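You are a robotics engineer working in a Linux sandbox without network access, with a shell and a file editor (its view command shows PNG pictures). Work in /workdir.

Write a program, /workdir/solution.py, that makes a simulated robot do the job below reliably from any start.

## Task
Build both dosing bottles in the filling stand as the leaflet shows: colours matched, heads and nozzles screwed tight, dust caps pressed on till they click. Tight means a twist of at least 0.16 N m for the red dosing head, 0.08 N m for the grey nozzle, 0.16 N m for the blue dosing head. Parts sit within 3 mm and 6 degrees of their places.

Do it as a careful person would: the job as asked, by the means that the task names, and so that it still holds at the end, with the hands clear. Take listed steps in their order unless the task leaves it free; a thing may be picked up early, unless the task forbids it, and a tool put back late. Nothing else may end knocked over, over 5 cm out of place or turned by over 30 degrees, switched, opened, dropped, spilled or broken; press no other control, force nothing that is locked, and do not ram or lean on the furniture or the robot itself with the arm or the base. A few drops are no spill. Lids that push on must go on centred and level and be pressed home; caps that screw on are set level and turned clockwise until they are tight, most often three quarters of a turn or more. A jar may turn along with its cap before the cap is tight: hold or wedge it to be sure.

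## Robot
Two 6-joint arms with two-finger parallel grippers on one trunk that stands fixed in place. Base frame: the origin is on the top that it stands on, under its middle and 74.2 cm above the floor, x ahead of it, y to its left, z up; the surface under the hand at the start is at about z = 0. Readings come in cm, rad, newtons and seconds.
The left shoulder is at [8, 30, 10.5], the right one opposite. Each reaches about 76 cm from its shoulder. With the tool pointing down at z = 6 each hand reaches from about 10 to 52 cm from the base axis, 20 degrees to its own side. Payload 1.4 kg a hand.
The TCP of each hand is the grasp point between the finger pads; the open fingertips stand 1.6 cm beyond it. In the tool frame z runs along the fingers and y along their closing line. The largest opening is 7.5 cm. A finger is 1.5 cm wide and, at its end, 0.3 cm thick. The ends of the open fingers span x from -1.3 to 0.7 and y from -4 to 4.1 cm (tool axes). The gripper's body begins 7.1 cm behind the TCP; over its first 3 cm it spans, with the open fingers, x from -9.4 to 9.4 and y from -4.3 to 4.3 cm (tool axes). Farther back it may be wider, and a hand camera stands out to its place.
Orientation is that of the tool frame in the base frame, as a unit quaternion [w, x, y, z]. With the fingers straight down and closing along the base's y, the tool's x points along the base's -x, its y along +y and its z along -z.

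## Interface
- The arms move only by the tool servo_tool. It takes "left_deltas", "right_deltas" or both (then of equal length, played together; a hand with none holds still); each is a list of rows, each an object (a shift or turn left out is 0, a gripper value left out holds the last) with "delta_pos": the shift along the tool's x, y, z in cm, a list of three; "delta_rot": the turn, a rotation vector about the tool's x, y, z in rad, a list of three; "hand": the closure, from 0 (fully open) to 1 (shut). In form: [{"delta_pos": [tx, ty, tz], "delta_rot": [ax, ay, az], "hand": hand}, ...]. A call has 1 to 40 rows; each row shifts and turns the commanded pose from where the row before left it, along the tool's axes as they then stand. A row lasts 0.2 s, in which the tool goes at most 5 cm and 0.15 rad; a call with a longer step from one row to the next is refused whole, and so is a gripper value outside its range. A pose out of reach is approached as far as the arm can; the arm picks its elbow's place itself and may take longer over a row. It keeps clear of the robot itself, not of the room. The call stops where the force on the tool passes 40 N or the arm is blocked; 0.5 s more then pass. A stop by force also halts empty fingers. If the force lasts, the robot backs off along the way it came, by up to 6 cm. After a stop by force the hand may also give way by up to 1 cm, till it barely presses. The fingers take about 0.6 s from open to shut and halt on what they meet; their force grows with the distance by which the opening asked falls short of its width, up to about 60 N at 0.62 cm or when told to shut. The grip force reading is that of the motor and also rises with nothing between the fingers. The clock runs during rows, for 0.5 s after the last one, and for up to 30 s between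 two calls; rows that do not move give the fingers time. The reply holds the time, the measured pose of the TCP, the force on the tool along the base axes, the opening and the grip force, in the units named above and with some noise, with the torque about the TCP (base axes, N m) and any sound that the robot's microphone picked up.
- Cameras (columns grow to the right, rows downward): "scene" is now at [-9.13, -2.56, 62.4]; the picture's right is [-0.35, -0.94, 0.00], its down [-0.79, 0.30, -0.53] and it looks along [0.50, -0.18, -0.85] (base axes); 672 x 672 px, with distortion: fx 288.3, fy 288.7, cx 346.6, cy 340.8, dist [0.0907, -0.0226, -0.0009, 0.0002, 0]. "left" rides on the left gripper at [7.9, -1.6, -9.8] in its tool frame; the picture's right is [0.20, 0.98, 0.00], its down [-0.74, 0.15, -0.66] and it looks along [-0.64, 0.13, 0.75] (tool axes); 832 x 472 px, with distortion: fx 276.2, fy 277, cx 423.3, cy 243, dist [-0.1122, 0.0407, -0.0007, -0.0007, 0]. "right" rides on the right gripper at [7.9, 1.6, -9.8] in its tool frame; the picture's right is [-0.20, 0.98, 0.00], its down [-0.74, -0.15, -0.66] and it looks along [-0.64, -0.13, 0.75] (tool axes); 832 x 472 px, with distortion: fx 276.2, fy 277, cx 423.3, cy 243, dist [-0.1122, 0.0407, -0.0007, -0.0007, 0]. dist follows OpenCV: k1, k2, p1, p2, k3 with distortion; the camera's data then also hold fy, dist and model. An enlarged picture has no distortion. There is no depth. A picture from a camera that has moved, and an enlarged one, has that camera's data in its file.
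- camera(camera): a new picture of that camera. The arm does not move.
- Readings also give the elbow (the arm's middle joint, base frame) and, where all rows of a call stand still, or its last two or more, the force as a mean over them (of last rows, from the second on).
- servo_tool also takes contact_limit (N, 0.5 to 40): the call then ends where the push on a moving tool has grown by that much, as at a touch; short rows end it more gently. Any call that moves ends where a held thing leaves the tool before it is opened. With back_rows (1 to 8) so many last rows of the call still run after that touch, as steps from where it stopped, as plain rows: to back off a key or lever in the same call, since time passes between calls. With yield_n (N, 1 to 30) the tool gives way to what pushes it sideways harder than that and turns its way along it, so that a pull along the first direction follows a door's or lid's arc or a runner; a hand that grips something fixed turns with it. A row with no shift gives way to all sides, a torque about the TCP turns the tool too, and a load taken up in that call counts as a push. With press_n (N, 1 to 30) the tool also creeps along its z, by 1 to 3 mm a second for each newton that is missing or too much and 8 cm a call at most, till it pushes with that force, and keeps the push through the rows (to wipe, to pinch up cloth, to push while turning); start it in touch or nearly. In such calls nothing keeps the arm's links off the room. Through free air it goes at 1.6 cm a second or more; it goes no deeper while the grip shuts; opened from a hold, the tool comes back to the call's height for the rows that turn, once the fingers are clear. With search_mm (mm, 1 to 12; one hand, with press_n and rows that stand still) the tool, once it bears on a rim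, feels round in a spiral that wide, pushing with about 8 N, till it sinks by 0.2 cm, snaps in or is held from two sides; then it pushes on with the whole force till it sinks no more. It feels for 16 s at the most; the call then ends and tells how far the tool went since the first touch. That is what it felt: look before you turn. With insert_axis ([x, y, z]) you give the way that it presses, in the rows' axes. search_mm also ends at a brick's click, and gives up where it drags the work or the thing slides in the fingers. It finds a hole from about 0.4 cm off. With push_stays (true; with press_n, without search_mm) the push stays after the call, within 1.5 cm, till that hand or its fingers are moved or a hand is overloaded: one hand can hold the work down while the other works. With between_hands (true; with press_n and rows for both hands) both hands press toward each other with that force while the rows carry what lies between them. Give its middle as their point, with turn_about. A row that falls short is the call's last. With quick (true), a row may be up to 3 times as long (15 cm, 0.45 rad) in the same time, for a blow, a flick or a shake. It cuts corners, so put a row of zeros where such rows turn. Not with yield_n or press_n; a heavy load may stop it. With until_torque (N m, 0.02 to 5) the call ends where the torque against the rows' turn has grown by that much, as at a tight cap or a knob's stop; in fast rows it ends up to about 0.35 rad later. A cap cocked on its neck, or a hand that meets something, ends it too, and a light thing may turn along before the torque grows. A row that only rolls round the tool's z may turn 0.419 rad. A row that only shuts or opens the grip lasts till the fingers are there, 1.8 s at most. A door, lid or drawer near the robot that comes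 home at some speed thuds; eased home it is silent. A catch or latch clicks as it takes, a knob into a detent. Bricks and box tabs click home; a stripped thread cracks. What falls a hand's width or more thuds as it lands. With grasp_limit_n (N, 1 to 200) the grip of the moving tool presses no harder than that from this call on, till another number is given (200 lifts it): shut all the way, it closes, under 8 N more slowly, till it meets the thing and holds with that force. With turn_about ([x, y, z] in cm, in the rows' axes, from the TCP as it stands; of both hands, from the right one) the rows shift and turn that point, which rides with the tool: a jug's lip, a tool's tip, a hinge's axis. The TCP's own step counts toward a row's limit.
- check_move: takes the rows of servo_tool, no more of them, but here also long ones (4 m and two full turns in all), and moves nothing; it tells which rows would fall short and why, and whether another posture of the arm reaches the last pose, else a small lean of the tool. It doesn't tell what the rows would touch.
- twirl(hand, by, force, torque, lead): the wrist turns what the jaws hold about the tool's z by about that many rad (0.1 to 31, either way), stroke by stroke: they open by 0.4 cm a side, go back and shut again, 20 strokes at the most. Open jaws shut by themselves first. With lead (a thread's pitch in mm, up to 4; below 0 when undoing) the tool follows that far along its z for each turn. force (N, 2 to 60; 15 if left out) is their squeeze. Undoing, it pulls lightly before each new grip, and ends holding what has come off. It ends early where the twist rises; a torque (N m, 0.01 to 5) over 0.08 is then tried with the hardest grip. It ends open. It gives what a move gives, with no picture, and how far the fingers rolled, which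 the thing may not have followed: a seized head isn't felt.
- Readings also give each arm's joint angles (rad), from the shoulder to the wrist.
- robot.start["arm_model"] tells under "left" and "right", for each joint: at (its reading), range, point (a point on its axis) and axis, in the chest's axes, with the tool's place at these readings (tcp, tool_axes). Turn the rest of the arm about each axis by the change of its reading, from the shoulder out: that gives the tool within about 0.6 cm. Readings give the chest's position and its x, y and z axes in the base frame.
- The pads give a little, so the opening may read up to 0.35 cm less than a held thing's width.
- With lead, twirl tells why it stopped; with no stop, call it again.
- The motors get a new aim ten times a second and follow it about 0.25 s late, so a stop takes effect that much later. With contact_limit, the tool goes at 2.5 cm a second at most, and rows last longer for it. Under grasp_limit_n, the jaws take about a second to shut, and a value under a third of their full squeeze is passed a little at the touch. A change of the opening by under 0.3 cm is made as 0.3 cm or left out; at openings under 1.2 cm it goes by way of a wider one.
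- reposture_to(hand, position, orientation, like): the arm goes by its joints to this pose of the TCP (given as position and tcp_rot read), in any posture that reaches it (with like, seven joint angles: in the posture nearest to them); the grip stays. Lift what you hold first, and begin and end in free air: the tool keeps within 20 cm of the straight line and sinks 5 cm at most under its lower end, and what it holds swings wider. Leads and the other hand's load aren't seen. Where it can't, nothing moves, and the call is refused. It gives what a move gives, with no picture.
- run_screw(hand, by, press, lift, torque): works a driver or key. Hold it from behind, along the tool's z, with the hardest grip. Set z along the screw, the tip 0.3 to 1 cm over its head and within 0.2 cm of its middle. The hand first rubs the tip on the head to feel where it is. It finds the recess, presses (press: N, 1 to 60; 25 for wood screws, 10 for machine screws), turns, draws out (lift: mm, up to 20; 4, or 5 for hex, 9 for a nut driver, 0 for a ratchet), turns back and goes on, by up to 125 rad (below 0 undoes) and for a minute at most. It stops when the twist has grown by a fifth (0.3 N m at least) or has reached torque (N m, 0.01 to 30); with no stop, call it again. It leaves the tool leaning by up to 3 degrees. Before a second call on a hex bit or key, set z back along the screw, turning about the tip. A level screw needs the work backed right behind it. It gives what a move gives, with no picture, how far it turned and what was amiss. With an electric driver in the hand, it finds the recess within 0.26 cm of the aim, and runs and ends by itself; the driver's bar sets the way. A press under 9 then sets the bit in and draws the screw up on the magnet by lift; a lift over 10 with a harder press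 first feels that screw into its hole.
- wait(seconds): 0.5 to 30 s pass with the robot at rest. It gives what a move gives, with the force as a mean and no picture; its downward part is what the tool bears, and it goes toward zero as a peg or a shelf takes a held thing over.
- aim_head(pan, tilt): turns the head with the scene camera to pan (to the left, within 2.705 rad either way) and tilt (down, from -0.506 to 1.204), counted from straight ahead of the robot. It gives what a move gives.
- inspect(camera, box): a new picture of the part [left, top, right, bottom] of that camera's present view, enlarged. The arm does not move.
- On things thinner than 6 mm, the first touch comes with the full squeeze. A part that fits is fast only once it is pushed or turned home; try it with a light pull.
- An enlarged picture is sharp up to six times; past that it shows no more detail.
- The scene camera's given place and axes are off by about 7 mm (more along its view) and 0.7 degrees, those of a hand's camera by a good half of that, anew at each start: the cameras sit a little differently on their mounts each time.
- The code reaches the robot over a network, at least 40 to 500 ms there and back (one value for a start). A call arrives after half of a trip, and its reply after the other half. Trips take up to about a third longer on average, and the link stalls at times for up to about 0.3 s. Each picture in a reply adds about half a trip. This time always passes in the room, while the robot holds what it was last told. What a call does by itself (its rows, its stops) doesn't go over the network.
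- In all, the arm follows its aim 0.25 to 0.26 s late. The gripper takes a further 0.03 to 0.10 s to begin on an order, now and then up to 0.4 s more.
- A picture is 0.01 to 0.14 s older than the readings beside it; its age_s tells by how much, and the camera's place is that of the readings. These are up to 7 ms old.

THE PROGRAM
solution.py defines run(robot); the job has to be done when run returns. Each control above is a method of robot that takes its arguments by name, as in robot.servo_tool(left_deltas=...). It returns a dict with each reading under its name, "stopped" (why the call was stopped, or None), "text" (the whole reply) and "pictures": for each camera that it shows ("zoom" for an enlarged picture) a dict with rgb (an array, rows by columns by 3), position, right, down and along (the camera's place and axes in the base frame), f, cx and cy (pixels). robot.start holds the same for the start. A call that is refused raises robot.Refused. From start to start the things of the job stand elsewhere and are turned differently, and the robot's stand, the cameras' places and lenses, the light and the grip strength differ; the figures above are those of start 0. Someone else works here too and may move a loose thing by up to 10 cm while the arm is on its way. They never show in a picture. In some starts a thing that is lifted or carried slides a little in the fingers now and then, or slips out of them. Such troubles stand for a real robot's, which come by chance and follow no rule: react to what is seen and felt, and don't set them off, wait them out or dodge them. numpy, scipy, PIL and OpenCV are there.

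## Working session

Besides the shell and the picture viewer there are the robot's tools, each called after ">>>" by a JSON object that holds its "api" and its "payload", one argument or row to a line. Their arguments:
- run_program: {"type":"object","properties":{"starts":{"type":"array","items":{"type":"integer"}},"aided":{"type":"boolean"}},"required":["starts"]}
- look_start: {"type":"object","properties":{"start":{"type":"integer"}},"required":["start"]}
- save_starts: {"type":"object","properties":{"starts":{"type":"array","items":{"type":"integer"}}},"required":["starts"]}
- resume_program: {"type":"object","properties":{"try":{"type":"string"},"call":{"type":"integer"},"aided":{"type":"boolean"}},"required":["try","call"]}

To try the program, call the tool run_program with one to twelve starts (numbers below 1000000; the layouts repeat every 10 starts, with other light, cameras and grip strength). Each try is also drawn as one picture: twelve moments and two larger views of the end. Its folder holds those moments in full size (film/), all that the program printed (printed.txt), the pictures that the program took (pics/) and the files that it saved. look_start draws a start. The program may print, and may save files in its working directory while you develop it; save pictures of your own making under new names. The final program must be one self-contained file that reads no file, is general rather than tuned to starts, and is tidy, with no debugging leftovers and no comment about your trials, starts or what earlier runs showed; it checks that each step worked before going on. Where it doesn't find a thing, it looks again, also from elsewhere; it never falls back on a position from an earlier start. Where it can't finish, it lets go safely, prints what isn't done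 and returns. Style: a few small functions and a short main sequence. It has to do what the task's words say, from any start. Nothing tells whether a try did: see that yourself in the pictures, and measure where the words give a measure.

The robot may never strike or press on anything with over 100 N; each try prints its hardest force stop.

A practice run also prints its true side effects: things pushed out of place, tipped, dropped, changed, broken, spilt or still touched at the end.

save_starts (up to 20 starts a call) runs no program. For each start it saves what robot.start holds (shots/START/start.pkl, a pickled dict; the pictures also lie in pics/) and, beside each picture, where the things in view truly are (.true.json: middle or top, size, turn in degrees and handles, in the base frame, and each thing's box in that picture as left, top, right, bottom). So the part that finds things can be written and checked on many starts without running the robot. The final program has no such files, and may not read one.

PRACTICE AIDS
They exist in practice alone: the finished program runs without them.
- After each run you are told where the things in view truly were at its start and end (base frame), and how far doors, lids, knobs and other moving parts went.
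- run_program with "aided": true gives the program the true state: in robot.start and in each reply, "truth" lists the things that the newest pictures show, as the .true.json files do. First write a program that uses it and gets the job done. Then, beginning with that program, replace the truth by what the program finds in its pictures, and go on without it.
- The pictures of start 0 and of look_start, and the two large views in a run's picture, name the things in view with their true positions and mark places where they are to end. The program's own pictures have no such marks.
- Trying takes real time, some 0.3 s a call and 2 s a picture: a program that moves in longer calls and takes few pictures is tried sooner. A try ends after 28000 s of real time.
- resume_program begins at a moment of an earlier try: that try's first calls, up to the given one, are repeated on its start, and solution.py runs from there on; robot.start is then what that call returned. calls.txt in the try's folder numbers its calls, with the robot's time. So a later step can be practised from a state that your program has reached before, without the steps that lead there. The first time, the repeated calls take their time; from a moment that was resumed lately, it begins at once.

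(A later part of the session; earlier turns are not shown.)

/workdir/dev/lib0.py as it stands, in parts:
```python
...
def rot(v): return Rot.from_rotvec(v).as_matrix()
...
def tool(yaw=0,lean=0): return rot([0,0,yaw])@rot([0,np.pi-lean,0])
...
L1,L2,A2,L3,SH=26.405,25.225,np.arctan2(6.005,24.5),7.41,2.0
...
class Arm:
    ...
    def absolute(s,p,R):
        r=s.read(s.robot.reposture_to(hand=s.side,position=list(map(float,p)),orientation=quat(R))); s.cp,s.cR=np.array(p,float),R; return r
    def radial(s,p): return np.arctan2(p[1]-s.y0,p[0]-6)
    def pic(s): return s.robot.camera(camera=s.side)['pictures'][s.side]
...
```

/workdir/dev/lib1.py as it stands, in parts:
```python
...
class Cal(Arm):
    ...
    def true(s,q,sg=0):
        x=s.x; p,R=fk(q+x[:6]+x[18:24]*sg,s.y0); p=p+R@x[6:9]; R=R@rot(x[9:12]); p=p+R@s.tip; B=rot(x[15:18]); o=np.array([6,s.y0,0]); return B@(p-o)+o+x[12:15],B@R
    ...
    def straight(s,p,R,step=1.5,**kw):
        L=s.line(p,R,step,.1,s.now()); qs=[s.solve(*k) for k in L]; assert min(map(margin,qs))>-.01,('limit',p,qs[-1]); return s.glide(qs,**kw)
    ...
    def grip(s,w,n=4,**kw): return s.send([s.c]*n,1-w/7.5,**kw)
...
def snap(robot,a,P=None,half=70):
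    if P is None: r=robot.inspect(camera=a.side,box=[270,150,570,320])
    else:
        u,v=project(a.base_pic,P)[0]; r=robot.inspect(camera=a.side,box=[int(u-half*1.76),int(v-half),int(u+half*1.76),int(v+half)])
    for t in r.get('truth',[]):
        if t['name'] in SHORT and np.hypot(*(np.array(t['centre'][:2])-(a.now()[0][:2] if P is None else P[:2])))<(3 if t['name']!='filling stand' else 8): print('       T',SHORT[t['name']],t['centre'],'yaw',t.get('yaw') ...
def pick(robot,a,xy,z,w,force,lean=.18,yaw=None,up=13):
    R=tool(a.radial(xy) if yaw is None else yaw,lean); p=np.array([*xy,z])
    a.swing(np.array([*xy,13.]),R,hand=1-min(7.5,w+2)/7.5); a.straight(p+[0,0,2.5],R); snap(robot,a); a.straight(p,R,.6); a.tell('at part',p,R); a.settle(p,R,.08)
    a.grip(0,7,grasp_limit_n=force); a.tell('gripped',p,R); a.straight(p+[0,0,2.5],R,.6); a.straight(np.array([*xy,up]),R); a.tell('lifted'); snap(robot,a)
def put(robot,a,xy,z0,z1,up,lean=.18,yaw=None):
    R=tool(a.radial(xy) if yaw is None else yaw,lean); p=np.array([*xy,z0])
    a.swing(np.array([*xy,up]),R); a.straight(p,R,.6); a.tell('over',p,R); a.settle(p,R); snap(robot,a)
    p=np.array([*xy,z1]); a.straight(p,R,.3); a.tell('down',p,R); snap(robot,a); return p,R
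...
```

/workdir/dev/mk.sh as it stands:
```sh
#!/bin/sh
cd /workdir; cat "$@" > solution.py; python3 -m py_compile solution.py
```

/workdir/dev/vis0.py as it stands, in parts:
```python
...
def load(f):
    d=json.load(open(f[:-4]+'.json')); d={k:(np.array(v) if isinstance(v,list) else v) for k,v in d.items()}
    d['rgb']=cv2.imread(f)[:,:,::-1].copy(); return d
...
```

>>> {"api": "run_program", "payload": {
  "starts": [3]
}}

```text
start 3: the program ran to its end; ended at 24 s after 89 calls; force stops 0; side effects: none; picture: runs/013_start3/film.png
truly, at the start (base frame, cm): filling stand middle [21.6, -38.4, 1.4], turned -122.0 degrees; iron oxide bottle middle [21.0, -2.6, 5.0], turned -84.0 degrees; pin guide middle [15.6, -15.2, 1.5], turned -84.0 degrees; dosing pin middle [21.8, -8.6, 3.0], turned -84.0 degrees; hanger collar middle [14.5, -3.3, 0.8], turned -84.0 degrees; cobalt oxide bottle middle [19.0, -75.0, 5.0], turned -103.0 degrees; pin guide middle [15.2, -61.8, 1.5], turned -103.0 degrees; dosing pin middle [20.5, -69.2, 3.0], turned -103.0 degrees; hanger collar middle [12.6, -73.5, 0.8], turned -103.0 degrees; red dosing head middle [22.8, -20.6, 3.1], turned 96.0 degrees; grey nozzle middle [16.2, -21.2, 1.7], turned 96.0 degrees; red dust cap middle [15.0, -9.3, 2.5], turned 96.0 degrees; blue dosing head middle [23.0, -57.4, 3.1], turned 77.0 degrees; grey nozzle middle [16.5, -55.9, 1.7], turned 77.0 degrees; blue dust cap middle [13.9, -67.7, 2.5], turned 77.0 degrees; dosing bottle leaflet middle [44.6, -28.7, 13.3], turned -90.0 degrees
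truly, at the end (base frame, cm): filling stand middle [21.6, -38.4, 1.4], turned -122.0 degrees; iron oxide bottle middle [21.0, -2.6, 5.0], turned -84.0 degrees; pin guide middle [15.6, -15.2, 1.5], turned -84.0 degrees; dosing pin middle [21.8, -8.6, 3.0], turned -84.0 degrees; hanger collar middle [14.5, -3.3, 0.8], turned -84.0 degrees; cobalt oxide bottle middle [19.0, -75.0, 5.0], turned -103.0 degrees; pin guide middle [15.2, -61.8, 1.5], turned -103.0 degrees; dosing pin middle [20.5, -69.2, 3.0], turned -103.0 degrees; hanger collar middle [12.6, -73.5, 0.8], turned -103.0 degrees; red dosing head middle [22.8, -20.6, 3.1], turned 96.0 degrees; grey nozzle middle [16.2, -21.2, 1.7], turned 96.0 degrees; red dust cap middle [15.0, -9.3, 2.5], turned 96.0 degrees; blue dosing head middle [23.0, -57.4, 3.1], turned 77.0 degrees; grey nozzle middle [16.5, -55.9, 1.7], turned 77.0 degrees; blue dust cap middle [13.9, -67.7, 2.5], turned 77.0 degrees; beige head tray middle [17.9, -65.5, 1.0], turned -103.0 degrees
, 18, 19, 20, 21, 22, 23 (row 14: the arm would meet the robot's body; short by 0.4 cm and 0.0 rad; no clear posture reaches the las"]
-1.2 5 0 0 ["row 16, 17, 18, 19, 20, 21, 22, 23 (row 16: the arm would meet the robot's body; short by 1.0 cm and 0.0 rad; no clear posture reaches the last pose f"]
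-1.2 5 0 0.8 ["row 20, 21, 22, 23 (row 20: the arm would meet the robot's body; short by 1.1 cm and 0.0 rad; no clear posture reaches the last pose from here)"]
-1.2 5 0 -0.8 ["row 17, 18, 19, 20, 21, 22, 23 (row 17: the arm would meet the robot's body; short by 1.2 cm and 0.0 rad; no clear posture reaches the last pose from "]
-1.2 5 0 1.5 ["row 16, 17, 18, 19, 20, 21, 22, 23 (row 16: the arm would meet the robot's body; short by 0.5 cm and 0.0 rad; no clear posture reaches the last pose f"]
-1.2 5 0 -1.5 ["row 16, 17, 18, 19, 20, 21, 22, 23 (row 16: the arm would meet the robot's body; short by 0.9 cm and 0.0 rad; no clear posture reaches the last pose f"]
-1.2 5 0 2.0 ["row 16, 17, 18, 19, 20, 21, 22, 23 (row 16: the arm would meet the robot's body; short by 0.9 cm and 0.0 rad; no clear posture reaches the last pose f"]
-1.2 5 0 -2.0 ["row 16, 17, 18, 19, 20, 21, 22, 23 (row 16: the arm would meet the robot's body; short by 1.1 cm and 0.0 rad; no clear posture reaches the last pose f"]
-1.2 5 0.18 0 ["row 13, 14, 15, 16, 17, 18, 19, 20, 21, 22, 23 (row 13: the arm would meet the robot's body; short by 0.4 cm and 0.0 rad; no clear posture reaches the"]
-1.2 5 0.18 0.8 ["row 19, 20, 21, 22, 23 (row 19: the arm would meet the robot's body; short by 0.8 cm and 0.0 rad; no clear posture reaches the last pose from here)"]
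-1.2 5 0.18 -0.8 ["row 16, 17, 18, 19, 20, 21, 22, 23 (row 16: the arm would meet the robot's body; short by 0.4 cm and 0.0 rad; no clear posture reaches the last pose f"]
-1.2 5 0.18 1.5 ["row 16, 17, 18, 19, 20, 21, 22, 23 (row 16: the arm would meet the robot's body; short by 0.6 cm and 0.0 rad; no clear posture reaches the last pose f"]
-1.2 5 0.18 -1.5 ["row 16, 17, 18, 19, 20, 21, 22, 23 (row 16: the arm would meet the robot's body; short by 0.9 cm and 0.0 rad; no clear posture reaches the last pose f"]
-1.2 5 0.18 2.0 ["row 16, 17, 18, 19, 20, 21, 22, 23 (row 16: the arm would meet the robot's body; short by 0.7 cm and 0.0 rad; no clear posture reaches the last pose f"]
-1.2 5 0.18 -2.0 ["row 16, 17, 18, 19, 20, 21, 22, 23 (row 16: the arm would meet the robot's body; short by 0.6 cm and 0.0 rad; no clear posture reaches the last pose f"]
```

```bash
cd /workdir; cut -c1-230 runs/013_start3/printed.txt
```

```text
right hand would fall short: row 15, 16, 17, 18, 19, 20, 21, 22, 23 (row 15: the arm would meet the robot's body; short by 1.0 cm and 0.0 rad; no clear posture reaches the last pose from here)
1.0 2.5 0 0 ["row 15, 16, 17, 18, 19, 20, 21, 22, 23 (row 15: the arm would meet the robot's body; short by 1.0 cm and 0.0 rad; no clear posture reaches the last po"]
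1.0 2.5 0 0.8 ["row 16, 17, 18, 19, 20, 21, 22, 23 (row 16: the arm would meet the robot's body; short by 0.6 cm and 0.0 rad; no clear posture reaches the last pose f"]
1.0 2.5 0 -0.8 ["row 20, 21, 22, 23 (row 20: the arm would meet the robot's body; short by 0.4 cm and 0.0 rad; no clear posture reaches the last pose from here)"]
1.0 2.5 0 1.5 ["row 15, 16, 17, 18, 19, 20, 21, 22, 23 (row 15: the arm would meet the robot's body; short by 0.5 cm and 0.0 rad; no clear posture reaches the last po"]
1.0 2.5 0 -1.5 ["row 17, 18, 19, 20, 21, 22, 23 (row 17: the arm would meet the robot's body; short by 1.1 cm and 0.0 rad; no clear posture reaches the last pose from "]
1.0 2.5 0 2.0 ["row 14, 15, 16, 17, 18, 19, 20, 21, 22, 23 (row 14: the arm would meet the robot's body; short by 1.0 cm and 0.0 rad; no clear posture reaches the las"]
1.0 2.5 0 -2.0 ["row 16, 17, 18, 19, 20, 21, 22, 23 (row 16: the arm would meet the robot's body; short by 1.1 cm and 0.0 rad; no clear posture reaches the last pose f"]
1.0 2.5 0.18 0 ["row 12, 13, 14, 15, 16, 17, 18, 19, 20, 21, 22, 23 (row 12: the arm would meet the robot's body; short by 0.5 cm and 0.0 rad; no clear posture reaches"]
1.0 2.5 0.18 0.8 ["row 16, 17, 18, 19, 20, 21, 22, 23 (row 16: the arm would meet the robot's body; short by 1.1 cm and 0.0 rad; no clear posture reaches the last pose f"]
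1.0 2.5 0.18 -0.8 ["row 19, 20, 21, 22, 23 (row 19: the arm would meet the robot's body; short by 0.6 cm and 0.0 rad; no clear posture reaches the last pose from here)"]
1.0 2.5 0.18 1.5 ["row 15, 16, 17, 18, 19, 20, 21, 22, 23 (row 15: the arm would meet the robot's body; short by 0.4 cm and 0.0 rad; no clear posture reaches the last po"]
1.0 2.5 0.18 -1.5 ["row 16, 17, 18, 19, 20, 21, 22, 23 (row 16: the arm would meet the robot's body; short by 0.9 cm and 0.0 rad; no clear posture reaches the last pose f"]
1.0 2.5 0.18 2.0 ["row 15, 16, 17, 18, 19, 20, 21, 22, 23 (row 15: the arm would meet the robot's body; short by 0.6 cm and 0.0 rad; no clear posture reaches the last po"]
1.0 2.5 0.18 -2.0 ["row 16, 17, 18, 19, 20, 21, 22, 23 (row 16: the arm would meet the robot's body; short by 1.0 cm and 0.0 rad; no clear posture reaches the last pose f"]
1.0 5 0 0 ["row 16, 17, 18, 19, 20, 21, 22, 23 (row 16: the arm would meet the robot's body; short by 1.1 cm and 0.0 rad; no clear posture reaches the last pose f"]
1.0 5 0 0.8 ["row 17, 18, 19, 20, 21, 22, 23 (row 17: the arm would meet the robot's body; short by 0.9 cm and 0.0 rad; no clear posture reaches the last pose from "]
1.0 5 0 -0.8 ["row 20, 21, 22, 23 (row 20: the arm would meet the robot's body; short by 0.5 cm and 0.0 rad; no clear posture reaches the last pose from here)"]
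1.0 5 0 1.5 ["row 16, 17, 18, 19, 20, 21, 22, 23 (row 16: the arm would meet the robot's body; short by 0.7 cm and 0.0 rad; no clear posture reaches the last pose f"]
1.0 5 0 -1.5 ["row 17, 18, 19, 20, 21, 22, 23 (row 17: the arm would meet the robot's body; short by 0.4 cm and 0.0 rad; no clear posture reaches the last pose from "]
1.0 5 0 2.0 ["row 16, 17, 18, 19, 20, 21, 22, 23 (row 16: the arm would meet the robot's body; short by 0.6 cm and 0.0 rad; no clear posture reaches the last pose f"]
1.0 5 0 -2.0 ["row 16, 17, 18, 19, 20, 21, 22, 23 (row 16: the arm would meet the robot's body; short by 0.6 cm and 0.0 rad; no clear posture reaches the last pose f"]
1.0 5 0.18 0 ["row 13, 14, 15, 16, 17, 18, 19, 20, 21, 22, 23 (row 13: the arm would meet the robot's body; short by 0.5 cm and 0.0 rad; no clear posture reaches the"]
1.0 5 0.18 0.8 ["row 17, 18, 19, 20, 21, 22, 23 (row 17: the arm would meet the robot's body; short by 1.0 cm and 0.0 rad; no clear posture reaches the last pose from "]
1.0 5 0.18 -0.8 ["row 19, 20, 21, 22, 23 (row 19: the arm would meet the robot's body; short by 0.5 cm and 0.0 rad; no clear posture reaches the last pose from here)"]
1.0 5 0.18 1.5 ["row 16, 17, 18, 19, 20, 21, 22, 23 (row 16: the arm would meet the robot's body; short by 0.5 cm and 0.0 rad; no clear posture reaches the last pose f"]
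1.0 5 0.18 -1.5 ["row 17, 18, 19, 20, 21, 22, 23 (row 17: the arm would meet the robot's body; short by 0.5 cm and 0.0 rad; no clear posture reaches the last pose from "]
1.0 5 0.18 2.0 ["row 17, 18, 19, 20, 21, 22, 23 (row 17: the arm would meet the robot's body; short by 1.2 cm and 0.0 rad; no clear posture reaches the last pose from "]
1.0 5 0.18 -2.0 ["row 17, 18, 19, 20, 21, 22, 23 (row 17: the arm would meet the robot's body; short by 1.2 cm and 0.0 rad; no clear posture reaches the last pose from "]
0 2.5 0 0 ["row 15, 16, 17, 18, 19, 20, 21, 22, 23 (row 15: the arm would meet the robot's body; short by 1.0 cm and 0.0 rad; no clear posture reaches the last po"]
0 2.5 0 0.8 ["row 19, 20, 21, 22, 23 (row 19: the arm would meet the robot's body; short by 1.1 cm and 0.0 rad; no clear posture reaches the last pose from here)"]
0 2.5 0 -0.8 ["row 20, 21, 22, 23 (row 20: the arm would meet the robot's body; short by 0.4 cm and 0.0 rad; no clear posture reaches the last pose from here)"]
0 2.5 0 1.5 ["row 18, 19, 20, 21, 22, 23 (row 18: the arm would meet the robot's body; short by 0.9 cm and 0.0 rad; no clear posture reaches the last pose from here"]
0 2.5 0 -1.5 ["row 18, 19, 20, 21, 22, 23 (row 18: the arm would meet the robot's body; short by 1.2 cm and 0.0 rad; no clear posture reaches the last pose from here"]
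0 2.5 0 2.0 ["row 16, 17, 18, 19, 20, 21, 22, 23 (row 16: the arm would meet the robot's body; short by 0.6 cm and 0.0 rad; no clear posture reaches the last pose f"]
0 2.5 0 -2.0 ["row 16, 17, 18, 19, 20, 21, 22, 23 (row 16: the arm would meet the robot's body; short by 0.5 cm and 0.0 rad; no clear posture reaches the last pose f"]
0 2.5 0.18 0 ["row 12, 13, 14, 15, 16, 17, 18, 19, 20, 21, 22, 23 (row 12: the arm would meet the robot's body; short by 0.5 cm and 0.0 rad; no clear posture reaches"]
0 2.5 0.18 0.8 ["row 18, 19, 20, 21, 22, 23 (row 18: the arm would meet the robot's body; short by 0.9 cm and 0.0 rad; no clear posture reaches the last pose from here"]
0 2.5 0.18 -0.8 ["row 19, 20, 21, 22, 23 (row 19: the arm would meet the robot's body; short by 0.7 cm and 0.0 rad; no clear posture reaches the last pose from here)"]
0 2.5 0.18 1.5 ["row 18, 19, 20, 21, 22, 23 (row 18: the arm would meet the robot's body; short by 1.1 cm and 0.0 rad; no clear posture reaches the last pose from here"]
0 2.5 0.18 -1.5 ["row 17, 18, 19, 20, 21, 22, 23 (row 17: the arm would meet the robot's body; short by 0.4 cm and 0.0 rad; no clear posture reaches the last pose from "]
0 2.5 0.18 2.0 ["row 16, 17, 18, 19, 20, 21, 22, 23 (row 16: the arm would meet the robot's body; short by 0.6 cm and 0.0 rad; no clear posture reaches the last pose f"]
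0 2.5 0.18 -2.0 ["row 16, 17, 18, 19, 20, 21, 22, 23 (row 16: the arm would meet the robot's body; short by 0.4 cm and 0.0 rad; no clear posture reaches the last pose f"]
0 5 0 0 ["row 16, 17, 18, 19, 20, 21, 22, 23 (row 16: the arm would meet the robot's body; short by 1.1 cm and 0.0 rad; no clear posture reaches the last pose f"]
0 5 0 0.8 ["row 20, 21, 22, 23 (row 20: the arm would meet the robot's body; short by 1.2 cm and 0.0 rad; no clear posture reaches the last pose from here)"]
0 5 0 -0.8 ["row 20, 21, 22, 23 (row 20: the arm would meet the robot's body; short by 0.4 cm and 0.0 rad; no clear posture reaches the last pose from here)"]
0 5 0 1.5 ["row 18, 19, 20, 21, 22, 23 (row 18: the arm would meet the robot's body; short by 1.0 cm and 0.0 rad; no clear posture reaches the last pose from here"]
0 5 0 -1.5 ["row 18, 19, 20, 21, 22, 23 (row 18: the arm would meet the robot's body; short by 1.1 cm and 0.0 rad; no clear posture reaches the last pose from here"]
0 5 0 2.0 ["row 16, 17, 18, 19, 20, 21, 22, 23 (row 16: the arm would meet the robot's body; short by 0.6 cm and 0.0 rad; no clear posture reaches the last pose f"]
0 5 0 -2.0 ["row 16, 17, 18, 19, 20, 21, 22, 23 (row 16: the arm would meet the robot's body; short by 0.5 cm and 0.0 rad; no clear posture reaches the last pose f"]
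0 5 0.18 0 ["row 13, 14, 15, 16, 17, 18, 19, 20, 21, 22, 23 (row 13: the arm would meet the robot's body; short by 0.5 cm and 0.0 rad; no clear posture reaches the"]
0 5 0.18 0.8 ["row 19, 20, 21, 22, 23 (row 19: the arm would meet the robot's body; short by 0.8 cm and 0.0 rad; no clear posture reaches the last pose from here)"]
0 5 0.18 -0.8 ["row 19, 20, 21, 22, 23 (row 19: the arm would meet the robot's body; short by 0.5 cm and 0.0 rad; no clear posture reaches the last pose from here)"]
0 5 0.18 1.5 ["row 18, 19, 20, 21, 22, 23 (row 18: the arm would meet the robot's body; short by 1.2 cm and 0.0 rad; no clear posture reaches the last pose from here"]
0 5 0.18 -1.5 ["row 18, 19, 20, 21, 22, 23 (row 18: the arm would meet the robot's body; short by 1.2 cm and 0.0 rad; no clear posture reaches the last pose from here"]
0 5 0.18 2.0 ["row 17, 18, 19, 20, 21, 22, 23 (row 17: the arm would meet the robot's body; short by 1.1 cm and 0.0 rad; no clear posture reaches the last pose from "]
0 5 0.18 -2.0 ["row 17, 18, 19, 20, 21, 22, 23 (row 17: the arm would meet the robot's body; short by 1.0 cm and 0.0 rad; no clear posture reaches the last pose from "]
-1.2 2.5 0 0 ["row 15, 16, 17, 18, 19, 20, 21, 22, 23 (row 15: the arm would meet the robot's body; short by 1.1 cm and 0.0 rad; no clear posture reaches the last po"]
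-1.2 2.5 0 0.8 ["row 19, 20, 21, 22, 23 (row 19: the arm would meet the robot's body; short by 1.1 cm and 0.0 rad; no clear posture reaches the last pose from here)"]
-1.2 2.5 0 -0.8 ["row 16, 17, 18, 19, 20, 21, 22, 23 (row 16: the arm would meet the robot's body; short by 0.9 cm and 0.0 rad; no clear posture reaches the last pose f"]
-1.2 2.5 0 1.5 ["row 15, 16, 17, 18, 19, 20, 21, 22, 23 (row 15: the arm would meet the robot's body; short by 0.4 cm and 0.0 rad; no clear posture reaches the last po"]
-1.2 2.5 0 -1.5 ["row 15, 16, 17, 18, 19, 20, 21, 22, 23 (row 15: the arm would meet the robot's body; short by 0.9 cm and 0.0 rad; no clear posture reaches the last po"]
-1.2 2.5 0 2.0 ["row 15, 16, 17, 18, 19, 20, 21, 22, 23 (row 15: the arm would meet the robot's body; short by 0.8 cm and 0.0 rad; no clear posture reaches the last po"]
-1.2 2.5 0 -2.0 ["row 13, 14, 15, 16, 17, 18, 19, 20, 21, 22, 23 (row 13: the arm would meet the robot's body; short by 0.4 cm and 0.0 rad; no clear posture reaches the"]
-1.2 2.5 0.18 0 ["row 12, 13, 14, 15, 16, 17, 18, 19, 20, 21, 22, 23 (row 12: the arm would meet the robot's body; short by 0.4 cm and 0.0 rad; no clear posture reaches"]
-1.2 2.5 0.18 0.8 ["row 18, 19, 20, 21, 22, 23 (row 18: the arm would meet the robot's body; short by 0.9 cm and 0.0 rad; no clear posture reaches the last pose from here"]
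-1.2 2.5 0.18 -0.8 ["row 15, 16, 17, 18, 19, 20, 21, 22, 23 (row 15: the arm would meet the robot's body; short by 0.4 cm and 0.0 rad; no clear posture reaches the last po"]
-1.2 2.5 0.18 1.5 ["row 15, 16, 17, 18, 19, 20, 21, 22, 23 (row 15: the arm would meet the robot's body; short by 0.8 cm and 0.0 rad; no clear posture reaches the last po"]
-1.2 2.5 0.18 -1.5 ["row 15, 16, 17, 18, 19, 20, 21, 22, 23 (row 15: the arm would meet the robot's body; short by 0.8 cm and 0.0 rad; no clear posture reaches the last po"]
-1.2 2.5 0.18 2.0 ["row 15, 16, 17, 18, 19, 20, 21, 22, 23 (row 15: the arm would meet the robot's body; short by 0.7 cm and 0.0 rad; no clear posture reaches the last po"]
-1.2 2.5 0.18 -2.0 ["row 14, 15, 16, 17, 18, 19, 20, 21, 22, 23 (row 14: the arm would meet the robot's body; short by 0.4 cm and 0.0 rad; no clear posture reaches the las"]
-1.2 5 0 0 ["row 16, 17, 18, 19, 20, 21, 22, 23 (row 16: the arm would meet the robot's body; short by 1.0 cm and 0.0 rad; no clear posture reaches the last pose f"]
-1.2 5 0 0.8 ["row 20, 21, 22, 23 (row 20: the arm would meet the robot's body; short by 1.1 cm and 0.0 rad; no clear posture reaches the last pose from here)"]
-1.2 5 0 -0.8 ["row 17, 18, 19, 20, 21, 22, 23 (row 17: the arm would meet the robot's body; short by 1.2 cm and 0.0 rad; no clear posture reaches the last pose from "]
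-1.2 5 0 1.5 ["row 16, 17, 18, 19, 20, 21, 22, 23 (row 16: the arm would meet the robot's body; short by 0.5 cm and 0.0 rad; no clear posture reaches the last pose f"]
-1.2 5 0 -1.5 ["row 16, 17, 18, 19, 20, 21, 22, 23 (row 16: the arm would meet the robot's body; short by 0.9 cm and 0.0 rad; no clear posture reaches the last pose f"]
-1.2 5 0 2.0 ["row 16, 17, 18, 19, 20, 21, 22, 23 (row 16: the arm would meet the robot's body; short by 0.9 cm and 0.0 rad; no clear posture reaches the last pose f"]
-1.2 5 0 -2.0 ["row 16, 17, 18, 19, 20, 21, 22, 23 (row 16: the arm would meet the robot's body; short by 1.1 cm and 0.0 rad; no clear posture reaches the last pose f"]
-1.2 5 0.18 0 ["row 13, 14, 15, 16, 17, 18, 19, 20, 21, 22, 23 (row 13: the arm would meet the robot's body; short by 0.4 cm and 0.0 rad; no clear posture reaches the"]
-1.2 5 0.18 0.8 ["row 19, 20, 21, 22, 23 (row 19: the arm would meet the robot's body; short by 0.8 cm and 0.0 rad; no clear posture reaches the last pose from here)"]
-1.2 5 0.18 -0.8 ["row 16, 17, 18, 19, 20, 21, 22, 23 (row 16: the arm would meet the robot's body; short by 0.4 cm and 0.0 rad; no clear posture reaches the last pose f"]
-1.2 5 0.18 1.5 ["row 16, 17, 18, 19, 20, 21, 22, 23 (row 16: the arm would meet the robot's body; short by 0.6 cm and 0.0 rad; no clear posture reaches the last pose f"]
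-1.2 5 0.18 -1.5 ["row 16, 17, 18, 19, 20, 21, 22, 23 (row 16: the arm would meet the robot's body; short by 0.9 cm and 0.0 rad; no clear posture reaches the last pose f"]
-1.2 5 0.18 2.0 ["row 16, 17, 18, 19, 20, 21, 22, 23 (row 16: the arm would meet the robot's body; short by 0.7 cm and 0.0 rad; no clear posture reaches the last pose f"]
-1.2 5 0.18 -2.0 ["row 16, 17, 18, 19, 20, 21, 22, 23 (row 16: the arm would meet the robot's body; short by 0.6 cm and 0.0 rad; no clear posture reaches the last pose f"]
```

```bash
cd /workdir; ls shots/0 shots/0/pics; python3 - <<'E'
import json,glob,numpy as np
for s in range(10):
    T={}
    for st in (s,s+10):
      for f in glob.glob(f'shots/{st}/pics/*.true.json'):
        d=json.load(open(f))
        d=d['things'] if isinstance(d,dict) and 'things' in d else d
        for t in d:
            c=t.get('centre') or t.get('middle')
            if c: T[(t['name'],round(c[0]),round(c[1]))]=t
    print('L',s)
    out=[]
    for (n,_,_),t in sorted(T.items(),key=lambda k:k[0][2]):
        c=t['centre']; 
        if 'towel' in n: continue
        r=np.hypot(c[0]-6,c[1]+30); rl=np.hypot(c[0]-6,c[1]-30)
        out.append('%s(%.1f,%.1f) r%.0f%s'%(n.split()[-1] if 'tray' not in n else 'TRAY',c[0],c[1],r,'/L%.0f'%rl if rl<50 else ''))
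    print('  ','; '.join(out))
E
```

```text
shots/0:
pics
start.pkl

shots/0/pics:
000_left.json
000_left.png
000_left.true.json
000_right.json
000_right.png
000_right.true.json
000_scene.json
000_scene.png
000_scene.true.json
L 0
   collar(17.3,-55.6) r28; bottle(23.9,-55.3) r31; cap(17.1,-49.6) r23; pin(23.9,-49.4) r26; guide(16.9,-43.6) r17; nozzle(16.7,-37.6) r13; head(23.3,-37.4) r19; stand(23.2,-17.7) r21; head(17.1,-1.1) r31/L33; nozzle(10.5,-1.1) r29/L31; guide(10.5,4.9) r35/L26; pin(17.4,10.9) r42/L22; cap(10.6,10.9) r41/L20; bottle(17.3,16.9) r48/L17; collar(10.7,16.9) r47/L14
L 1
   bottle(22.3,-34.3) r17; collar(15.7,-34.2) r11; pin(22.5,-28.3) r17; cap(15.7,-28.2) r10; TRAY(19.1,-25.2) r14; guide(15.7,-22.2) r12; head(22.4,-16.3) r21/L49; nozzle(15.8,-16.2) r17/L47; stand(17.4,1.5) r33/L31; head(24.7,20.0) r53/L21; nozzle(18.2,19.7) r51/L16; guide(17.8,25.6) r57/L13; TRAY(21.0,28.8) r61/L15; pin(24.3,32.0) r65/L18; cap(17.5,31.6) r63/L12; bottle(23.7,38.0) r70/L19; collar(17.1,37.6) r69/L13
L 2
   bottle(18.9,-76.1) r48; collar(12.3,-75.8) r46; pin(19.4,-70.2) r42; cap(12.6,-69.8) r40; guide(12.9,-63.8) r34; head(19.8,-58.2) r31; nozzle(13.2,-57.8) r29; stand(23.7,-39.5) r20; nozzle(16.8,-21.1) r14; head(23.4,-20.5) r20; guide(16.3,-15.1) r18/L46; cap(15.8,-9.1) r23/L40; pin(22.5,-8.5) r27/L42; bottle(21.8,-2.6) r32/L36; collar(15.2,-3.2) r28/L34
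L 3
   bottle(19.0,-75.0) r47; collar(12.6,-73.5) r44; pin(20.5,-69.2) r42; cap(13.9,-67.7) r39; guide(15.2,-61.8) r33; head(23.0,-57.4) r32; nozzle(16.5,-55.9) r28; stand(21.6,-38.4) r18; leaflet(44.6,-28.7) r39; head(22.8,-20.6) r19; nozzle(16.2,-21.2) r13; guide(15.6,-15.2) r18/L46; pin(21.8,-8.6) r27/L42; cap(15.0,-9.3) r23/L40; bottle(21.0,-2.6) r31/L36; collar(14.5,-3.3) r28/L34
L 4
   bottle(18.2,-74.8) r46; collar(11.6,-74.0) r44; pin(19.1,-68.9) r41; cap(12.4,-68.0) r39; guide(13.1,-62.1) r33; head(20.4,-57.0) r31; nozzle(13.8,-56.1) r27; stand(19.5,-36.3) r15; head(21.3,-19.9) r18; nozzle(14.7,-20.0) r13; guide(14.5,-14.0) r18/L45; pin(21.2,-7.9) r27/L41; cap(14.4,-8.0) r24/L39; bottle(20.8,-1.9) r32/L35; collar(14.2,-2.0) r29/L33
L 5
   bottle(21.8,-65.8) r39; collar(15.3,-65.1) r36; pin(22.7,-59.9) r34; cap(16.0,-59.1) r31; guide(16.6,-53.2) r26; head(23.9,-48.0) r25; nozzle(17.3,-47.2) r21; stand(23.9,-30.3) r18; head(18.2,-10.0) r23/L42; nozzle(11.6,-10.3) r20/L41; guide(11.3,-4.3) r26/L35; pin(17.8,2.0) r34/L30; cap(11.0,1.7) r32/L29; bottle(17.3,8.0) r40/L25; collar(10.7,7.7) r38/L23
L 6
   bottle(21.1,-63.5) r37; collar(14.5,-63.8) r35; pin(21.0,-57.5) r31; cap(14.2,-57.8) r29; guide(14.0,-51.8) r23; head(20.4,-45.5) r21; nozzle(13.8,-45.8) r18; stand(23.3,-28.9) r17; head(21.2,-11.9) r24/L45; nozzle(14.6,-11.0) r21/L42; guide(15.5,-5.1) r27/L36; pin(23.1,-0.1) r34/L35; cap(16.4,0.9) r33/L31; bottle(23.7,5.9) r40/L30; collar(17.2,6.8) r38/L26
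L 7
   bottle(24.3,-73.6) r47; collar(17.7,-73.9) r45; pin(24.3,-67.6) r42; cap(17.5,-67.9) r40; guide(17.2,-61.9) r34; head(23.6,-55.7) r31; nozzle(17.0,-55.9) r28; stand(22.5,-39.4) r19; leaflet(50.3,-33.5) r44; head(24.0,-19.9) r21; nozzle(17.4,-20.2) r15; guide(17.1,-14.2) r19/L46; pin(23.6,-7.9) r28/L42; cap(16.8,-8.2) r24/L40; bottle(23.1,-1.9) r33/L36; collar(16.5,-2.2) r30/L34
L 8
   bottle(16.6,-72.2) r44; collar(10.0,-72.3) r42; pin(16.7,-66.2) r38; cap(9.9,-66.3) r37; guide(9.9,-60.3) r31; head(16.4,-54.2) r26; nozzle(9.8,-54.3) r25; stand(20.1,-37.6) r16; leaflet(46.6,-31.8) r41; nozzle(15.2,-19.8) r14; head(21.8,-19.2) r19; guide(14.6,-13.9) r18/L45; cap(14.0,-7.9) r24/L39; pin(20.8,-7.2) r27/L40; collar(13.4,-1.9) r29/L33; bottle(20.0,-1.3) r32/L34
L 9
   bottle(18.6,-74.9) r47; collar(12.2,-73.5) r44; pin(20.0,-69.0) r41; cap(13.4,-67.7) r38; guide(14.6,-61.8) r33; head(22.3,-57.2) r32; nozzle(15.8,-55.9) r28; stand(24.2,-36.5) r19; leaflet(46.4,-32.1) r40; head(21.5,-19.8) r19; nozzle(14.9,-20.0) r13; guide(14.7,-14.0) r18/L45; pin(21.4,-7.9) r27/L41; cap(14.6,-8.0) r24/L39; bottle(21.0,-1.9) r32/L35; collar(14.4,-2.0) r29/L33
```

```bash
cd /workdir; cat dev/e1.py; ls runs/004_start3/pics | head -80; cat tmp/mont.py; cat dev/vis0.py; cat dev/prof0.py
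```

```text
def run(robot):
    a=Arm(robot,'right'); T=robot.start['truth']
    print([ (t['name'],t['centre']) for t in T])
    a.absolute(np.array([26,-26,15.]),tool(0,0)); print(a.p,a.q)
    parts=[('red dosing head',(22.8,-20.6,3.1),5.8),('grey nozzle',(16.2,-21.2,1.7),5.8),('pin guide',(15.6,-15.2,1.5),4.6),('dosing pin',(21.8,-8.6,3.0),5.6),('red dust cap',(15.0,-9.3,2.5),5.6),('hanger collar',(14.5,-3.3,.8),4.6),('iron oxide bottle',(21.0,-2.6,5.0),9.6),('stand',(21.6,-38.4,1.4),3)]
    log=[]
    for name,c,top in parts:
        c=np.array(c); yaw=a.radial(c); d=np.array([np.cos(yaw),np.sin(yaw),0])
        for lean,dz,back in ((0,4,0),(0.45,3.5,1.0)):
            if lean and np.hypot(c[0]-6,c[1]+30)<20: lean=.2; back=-2
            p=np.array([c[0],c[1],top+dz])-back*d; R=tool(yaw,lean)
            a.go([a.cp[0],a.cp[1],14.]); a.go([p[0],p[1],14.],R); r=a.go(p,R)
            pic=a.pic(); z=zoom(robot,'right',pic,c,130 if name in('stand','iron oxide bottle') else 75)
            print(name,lean,p,a.p,a.q,r['stopped'])
000_left.json
000_left.png
000_right.json
000_right.png
000_scene.json
000_scene.png
006_right.json
006_right.png
007_zoom.json
007_zoom.png
011_right.json
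011_right.png
012_zoom.json
012_zoom.png
017_right.json
017_right.png
018_zoom.json
018_zoom.png
023_right.json
023_right.png
024_zoom.json
024_zoom.png
029_right.json
029_right.png
030_zoom.json
030_zoom.png
035_right.json
035_right.png
036_zoom.json
036_zoom.png
041_right.json
041_right.png
042_zoom.json
042_zoom.png
047_right.json
047_right.png
048_zoom.json
048_zoom.png
053_right.json
053_right.png
054_zoom.json
054_zoom.png
059_right.json
059_right.png
060_zoom.json
060_zoom.png
065_right.json
065_right.png
066_zoom.json
066_zoom.png
071_right.json
071_right.png
072_zoom.json
072_zoom.png
077_right.json
077_right.png
078_zoom.json
078_zoom.png
083_right.json
083_right.png
084_zoom.json
084_zoom.png
089_right.json
089_right.png
090_zoom.json
090_zoom.png
095_right.json
095_right.png
096_zoom.json
096_zoom.png
import sys, cv2, numpy as np
def mont(files, out, cols=3, scale=1.0, labels=None):
    ims=[cv2.imread(f) if isinstance(f,str) else f for f in files]
    ims=[cv2.resize(i,None,fx=scale,fy=scale,interpolation=cv2.INTER_AREA) for i in ims]
    h=max(i.shape[0] for i in ims); w=max(i.shape[1] for i in ims)
    rows=(len(ims)+cols-1)//cols
    M=np.zeros((rows*h,cols*w,3),np.uint8)
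    for k,i in enumerate(ims):
        r,c=divmod(k,cols); M[r*h:r*h+i.shape[0],c*w:c*w+i.shape[1]]=i
        lab = labels[k] if labels else (files[k][-24:] if isinstance(files[k],str) else str(k))
        cv2.putText(M,lab,(c*w+4,r*h+16),0,0.5,(0,255,255),1)
    cv2.imwrite(out,M)
if __name__=="__main__":
    mont(sys.argv[4:],sys.argv[1],int(sys.argv[2]),float(sys.argv[3]))
import json,glob
def load(f):
    d=json.load(open(f[:-4]+'.json')); d={k:(np.array(v) if isinstance(v,list) else v) for k,v in d.items()}
    d['rgb']=cv2.imread(f)[:,:,::-1].copy(); return d
def camR(pic):
    U,_,V=np.linalg.svd(np.c_[pic['right'],pic['down'],pic['along']]); return U@V
def proj(pic,X):
    x,y=X[...,0]/X[...,2],X[...,1]/X[...,2]
    if 'dist' in pic:
        k1,k2,p1,p2,k3=pic['dist']; r2=x*x+y*y; g=1+k1*r2+k2*r2**2+k3*r2**3
        x,y=x*g+2*p1*x*y+p2*(r2+2*x*x),y*g+p1*(r2+2*y*y)+2*p2*x*y
    return np.stack([pic['cx']+pic['f']*x,pic['cy']+pic.get('fy',pic['f'])*y],-1)
RES=50
def raster(profs):
    m=np.zeros((25*RES,3*RES),np.uint8)
    for p in profs: cv2.fillPoly(m,[np.round((np.array(p)[:,:2]+[0,1])*RES).astype(np.int32)],1)
    return cv2.erode(m,np.ones((3,3),np.uint8))>0
def edges(prof,solid,C,gap=0.12):
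    """visible edge samples of a lathe shape seen from C (shape frame): points, tangents, (i,j,t,phi)"""
    prof=np.array(prof,float); rc,pc=np.hypot(C[0],C[1]),np.arctan2(C[1],C[0]); out=[]
    for i,(r,z,e) in enumerate(prof):
        if e and r>0:
            n=int(2*np.pi*r/gap)+8; ph=pc+np.arange(n)*2*np.pi/n
            out.append(np.c_[np.full(n,i),np.full(n,i),np.zeros(n),ph])
        j=(i+1)%len(prof); dr,dz=prof[j,:2]-prof[i,:2]
        if dz>1e-6 and r>0:
            c=(r+dr/dz*(C[2]-z))/rc
            if abs(c)<1:
                n=int(np.hypot(dr,dz)/gap); t=(np.arange(n)+.5)/max(n,1)
                for s in (1,-1): out.append(np.c_[np.full(n,i),np.full(n,j),t,np.full(n,pc+s*np.arccos(c))])
    S=np.vstack(out); P,T=samples(prof,S)
    D=C-P; D/=np.linalg.norm(D,axis=1)[:,None]
    Q=P[:,None]+D[:,None]*np.r_[np.arange(.03,1,.04),np.arange(1,8,.1)][None,:,None]
    ri=np.clip(np.round(np.hypot(Q[...,0],Q[...,1])*RES).astype(int),0,solid.shape[1]-1); zi=np.clip(np.round((Q[...,2]+1)*RES).astype(int),0,solid.shape[0]-1)
    ok=~solid[zi,ri].any(1)
    return P[ok],T[ok],S[ok]
def samples(prof,S):
    i,j,t,ph=S[:,0].astype(int),S[:,1].astype(int),S[:,2],S[:,3]; a,b=prof[i,:2],prof[j,:2]; rz=a+(b-a)*t[:,None]; c,s=np.cos(ph),np.sin(ph); d=b-a
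    P=np.c_[rz[:,0]*c,rz[:,0]*s,rz[:,1]]
    T=np.where((i==j)[:,None],np.c_[-s,c,0*c],np.c_[d[:,0]*c,d[:,0]*s,d[:,1]])
    return P,T/np.linalg.norm(T,axis=1)[:,None]
def prep(pic,s=1.0):
    pic['img']=cv2.GaussianBlur(np.log(pic['rgb'].astype(np.float32)+25),(0,0),s); return pic
def normals(pic,X,T):
    uv=proj(pic,X); t=proj(pic,X+.01*T)-uv; t/=np.linalg.norm(t,axis=1)[:,None]+1e-12
    return uv,np.c_[-t[:,1],t[:,0]]
def profiles(pic,uv,n,w):
    k=np.arange(-w-2,w+3,dtype=np.float32); t=np.c_[n[:,1],-n[:,0]]; acc=0
    for a in (-2,0,2):
        Q=(uv[:,None]+a*t[:,None]+k[None,:,None]*n[:,None]).astype(np.float32)
        acc=acc+cv2.remap(pic['img'],Q[...,0],Q[...,1],cv2.INTER_LINEAR,borderMode=cv2.BORDER_REPLICATE)
    return np.linalg.norm(acc[:,2:]-acc[:,:-2],axis=2)/6
def match(pic,uv,n,w,g0=0.008):
    g=profiles(pic,uv,n,w); k=np.arange(-w,w+1); m=g[:,1:-1]
    s=np.where((m>=g[:,:-2])&(m>=g[:,2:]),m/(m+.04),0)*np.exp(-.5*(k/(.6*w))**2)
    b=s.argmax(1); i=np.arange(len(b)); l,c,r=g[i,b],g[i,b+1],g[i,b+2]
    d=k[b]+np.clip(.5*(l-r)/(l-2*c+r-1e-9),-.5,.5); H,W=pic['img'].shape[:2]
    wt=np.where(s[i,b]>0,np.clip((c-g0)/(c+.02),0,1),0)*(uv[:,0]>3)*(uv[:,1]>3)*(uv[:,0]<W-4)*(uv[:,1]<H-4)
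    return uv+d[:,None]*n,wt
def draw(pic,uv,img=None,col=(0,255,255),k=1):
    if img is None: img=cv2.resize(np.ascontiguousarray(pic['rgb'][:,:,::-1]),None,fx=k,fy=k,interpolation=cv2.INTER_CUBIC)
    H,W=img.shape[:2]
    for u,v in (uv+.5)*k-.5:
        if 0<=u<W-1 and 0<=v<H-1: img[int(round(v)),int(round(u))]=col
    return img
def tensor(pic,s):
    key=('J',s)
    if key not in pic:
        im=cv2.GaussianBlur(pic['img'],(0,0),s); gx=cv2.Sobel(im,-1,1,0)/8; gy=cv2.Sobel(im,-1,0,1)/8
        a,b,c=(gx*gx).sum(2),(gx*gy).sum(2),(gy*gy).sum(2); m=np.sqrt(a+c); k=1/((m+1e-6)*(m+.04/s))
        pic[key]=np.dstack([(a-c)*k,2*b*k])
    return pic[key]
def shift_search(pic,uv,n,reach,s=1.5,step=1):
    J=tensor(pic,s); H,W=J.shape[:2]; g=np.arange(-reach,reach+1,step); J=np.pad(J,((1,1),(1,1),(0,0)))
    U=np.clip(np.round(uv[:,0,None]+g).astype(int)+1,0,W+1); V=np.clip(np.round(uv[:,1,None]+g).astype(int)+1,0,H+1)
    o=np.c_[n[:,0]**2-n[:,1]**2,2*n[:,0]*n[:,1]].astype(np.float32)
    S=np.einsum('nvuk,nk->vu',J[V[:,:,None],U[:,None,:]],o)/len(uv); v,u=np.unravel_index(S.argmax(),S.shape)
    return np.array([g[u],g[v]]),S.max()
PROF=dict(
bottle=[(0,0,0),(1.85,0,0),(2,.15,1),(2,4.6,1),(2,5.7,1),(2,6.3,0),(1.8,7.0,0),(1.15,7.7,0),(1.15,9.2,1),(.9,9.2,1),(.9,7,0),(0,7,0)],
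guide=[(.27,0,0),(.85,0,1),(.85,.9,0),(1.2,.9,1),(1.2,1.2,1),(.6,1.2,1),(.6,2.2,1),(.27,2.2,1)],
pin=[(0,0,0),(.22,.2,0),(.22,2.7,0),(.5,2.7,1),(.5,3.6,1),(.22,3.6,0),(.22,5,0),(0,5.2,0)],
head=[(1.3,0,0),(1.8,0,1),(1.8,2,1),(1.4,2,1),(1.4,3,1),(1.2,3,0),(1.2,4.1,1),(.7,4.1,0),(.7,5.4,1),(.32,5.4,1),(.32,2,0),(1.3,2,0)],
collar=[(1.4,0,1),(1.9,0,1),(1.9,.85,1),(1.4,.85,1)],
nozzle=[(.8,0,0),(1.15,0,1),(1.15,1.2,1),(.4,2.6,1),(.14,2.6,1),(.14,1.2,0),(.8,1.2,0)],
cap=[(1.4,0,0),(1.6,0,1),(1.6,4,1),(1.4,4.2,1),(0,4.2,0),(0,4,0),(1.4,4,0)])
```

```bash
cd /workdir; python3 tmp/mont.py tmp/a.png 3 0.62 runs/004_start3/pics/0{12,24,36,42,48,60,72,84,96}_zoom.png
```

```text
(no output)
```

View /workdir/tmp/a.png

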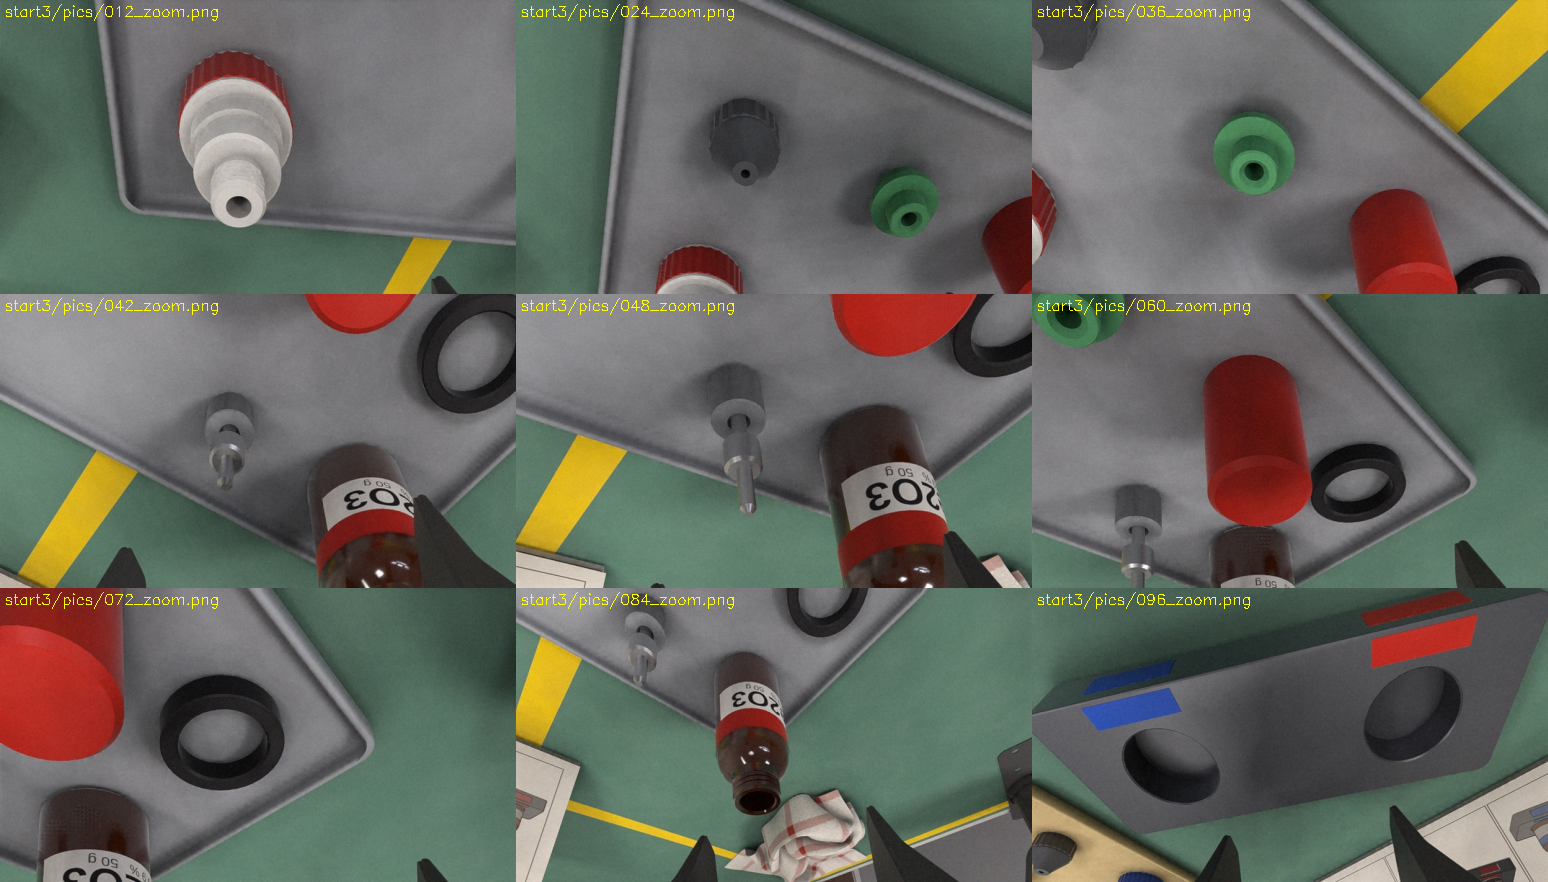

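```bash
cd /workdir
cat > dev/e4.py <<'E'
RED=np.array([21.577,-38.369])+rot([0,0,-2.128])[:2,:2]@[-5.58,0]
def setup(robot):
    a=Cal(robot,'right'); b=Arm(robot,'left')
    b.absolute(np.array([40,19,14.]),tool(-np.pi/2-.25,.7)); b.base_pic=b.pic()
    class B: side='left'; base_pic=b.base_pic
    return a,lambda z=11,h=40:snap(robot,B(),np.array([*RED,z]),h)
def run(robot):
    a,side=setup(robot)
    a.absolute(np.array([26,-26,15.]),tool(0,0.1))
    pick(robot,a,(21.006,-2.637),5.5,4,25)
    p,R=put(robot,a,RED,8.4,5.9,13); a.grip(6); a.straight(p+[0,0,8],R); snap(robot,a); side(7)
    xy=(15.623,-15.217); pick(robot,a,xy,3.4,1.35,20,yaw=a.radial(xy)-.9)
    p,R=put(robot,a,RED,13.6,11.9,15); side(); a.grip(3); a.straight(p+[0,0,3],R); snap(robot,a); side()
    xy=(21.75,-8.62); pick(robot,a,xy,4.8,1.1,15)
    p,R=put(robot,a,RED,16.2,14,17.5); side(); a.grip(3); a.straight(p+[0,0,3.5],R); snap(robot,a); side()
E
dev/mk.sh dev/lib0.py dev/lib1.py dev/e4.py
```

```text
(no output)
```

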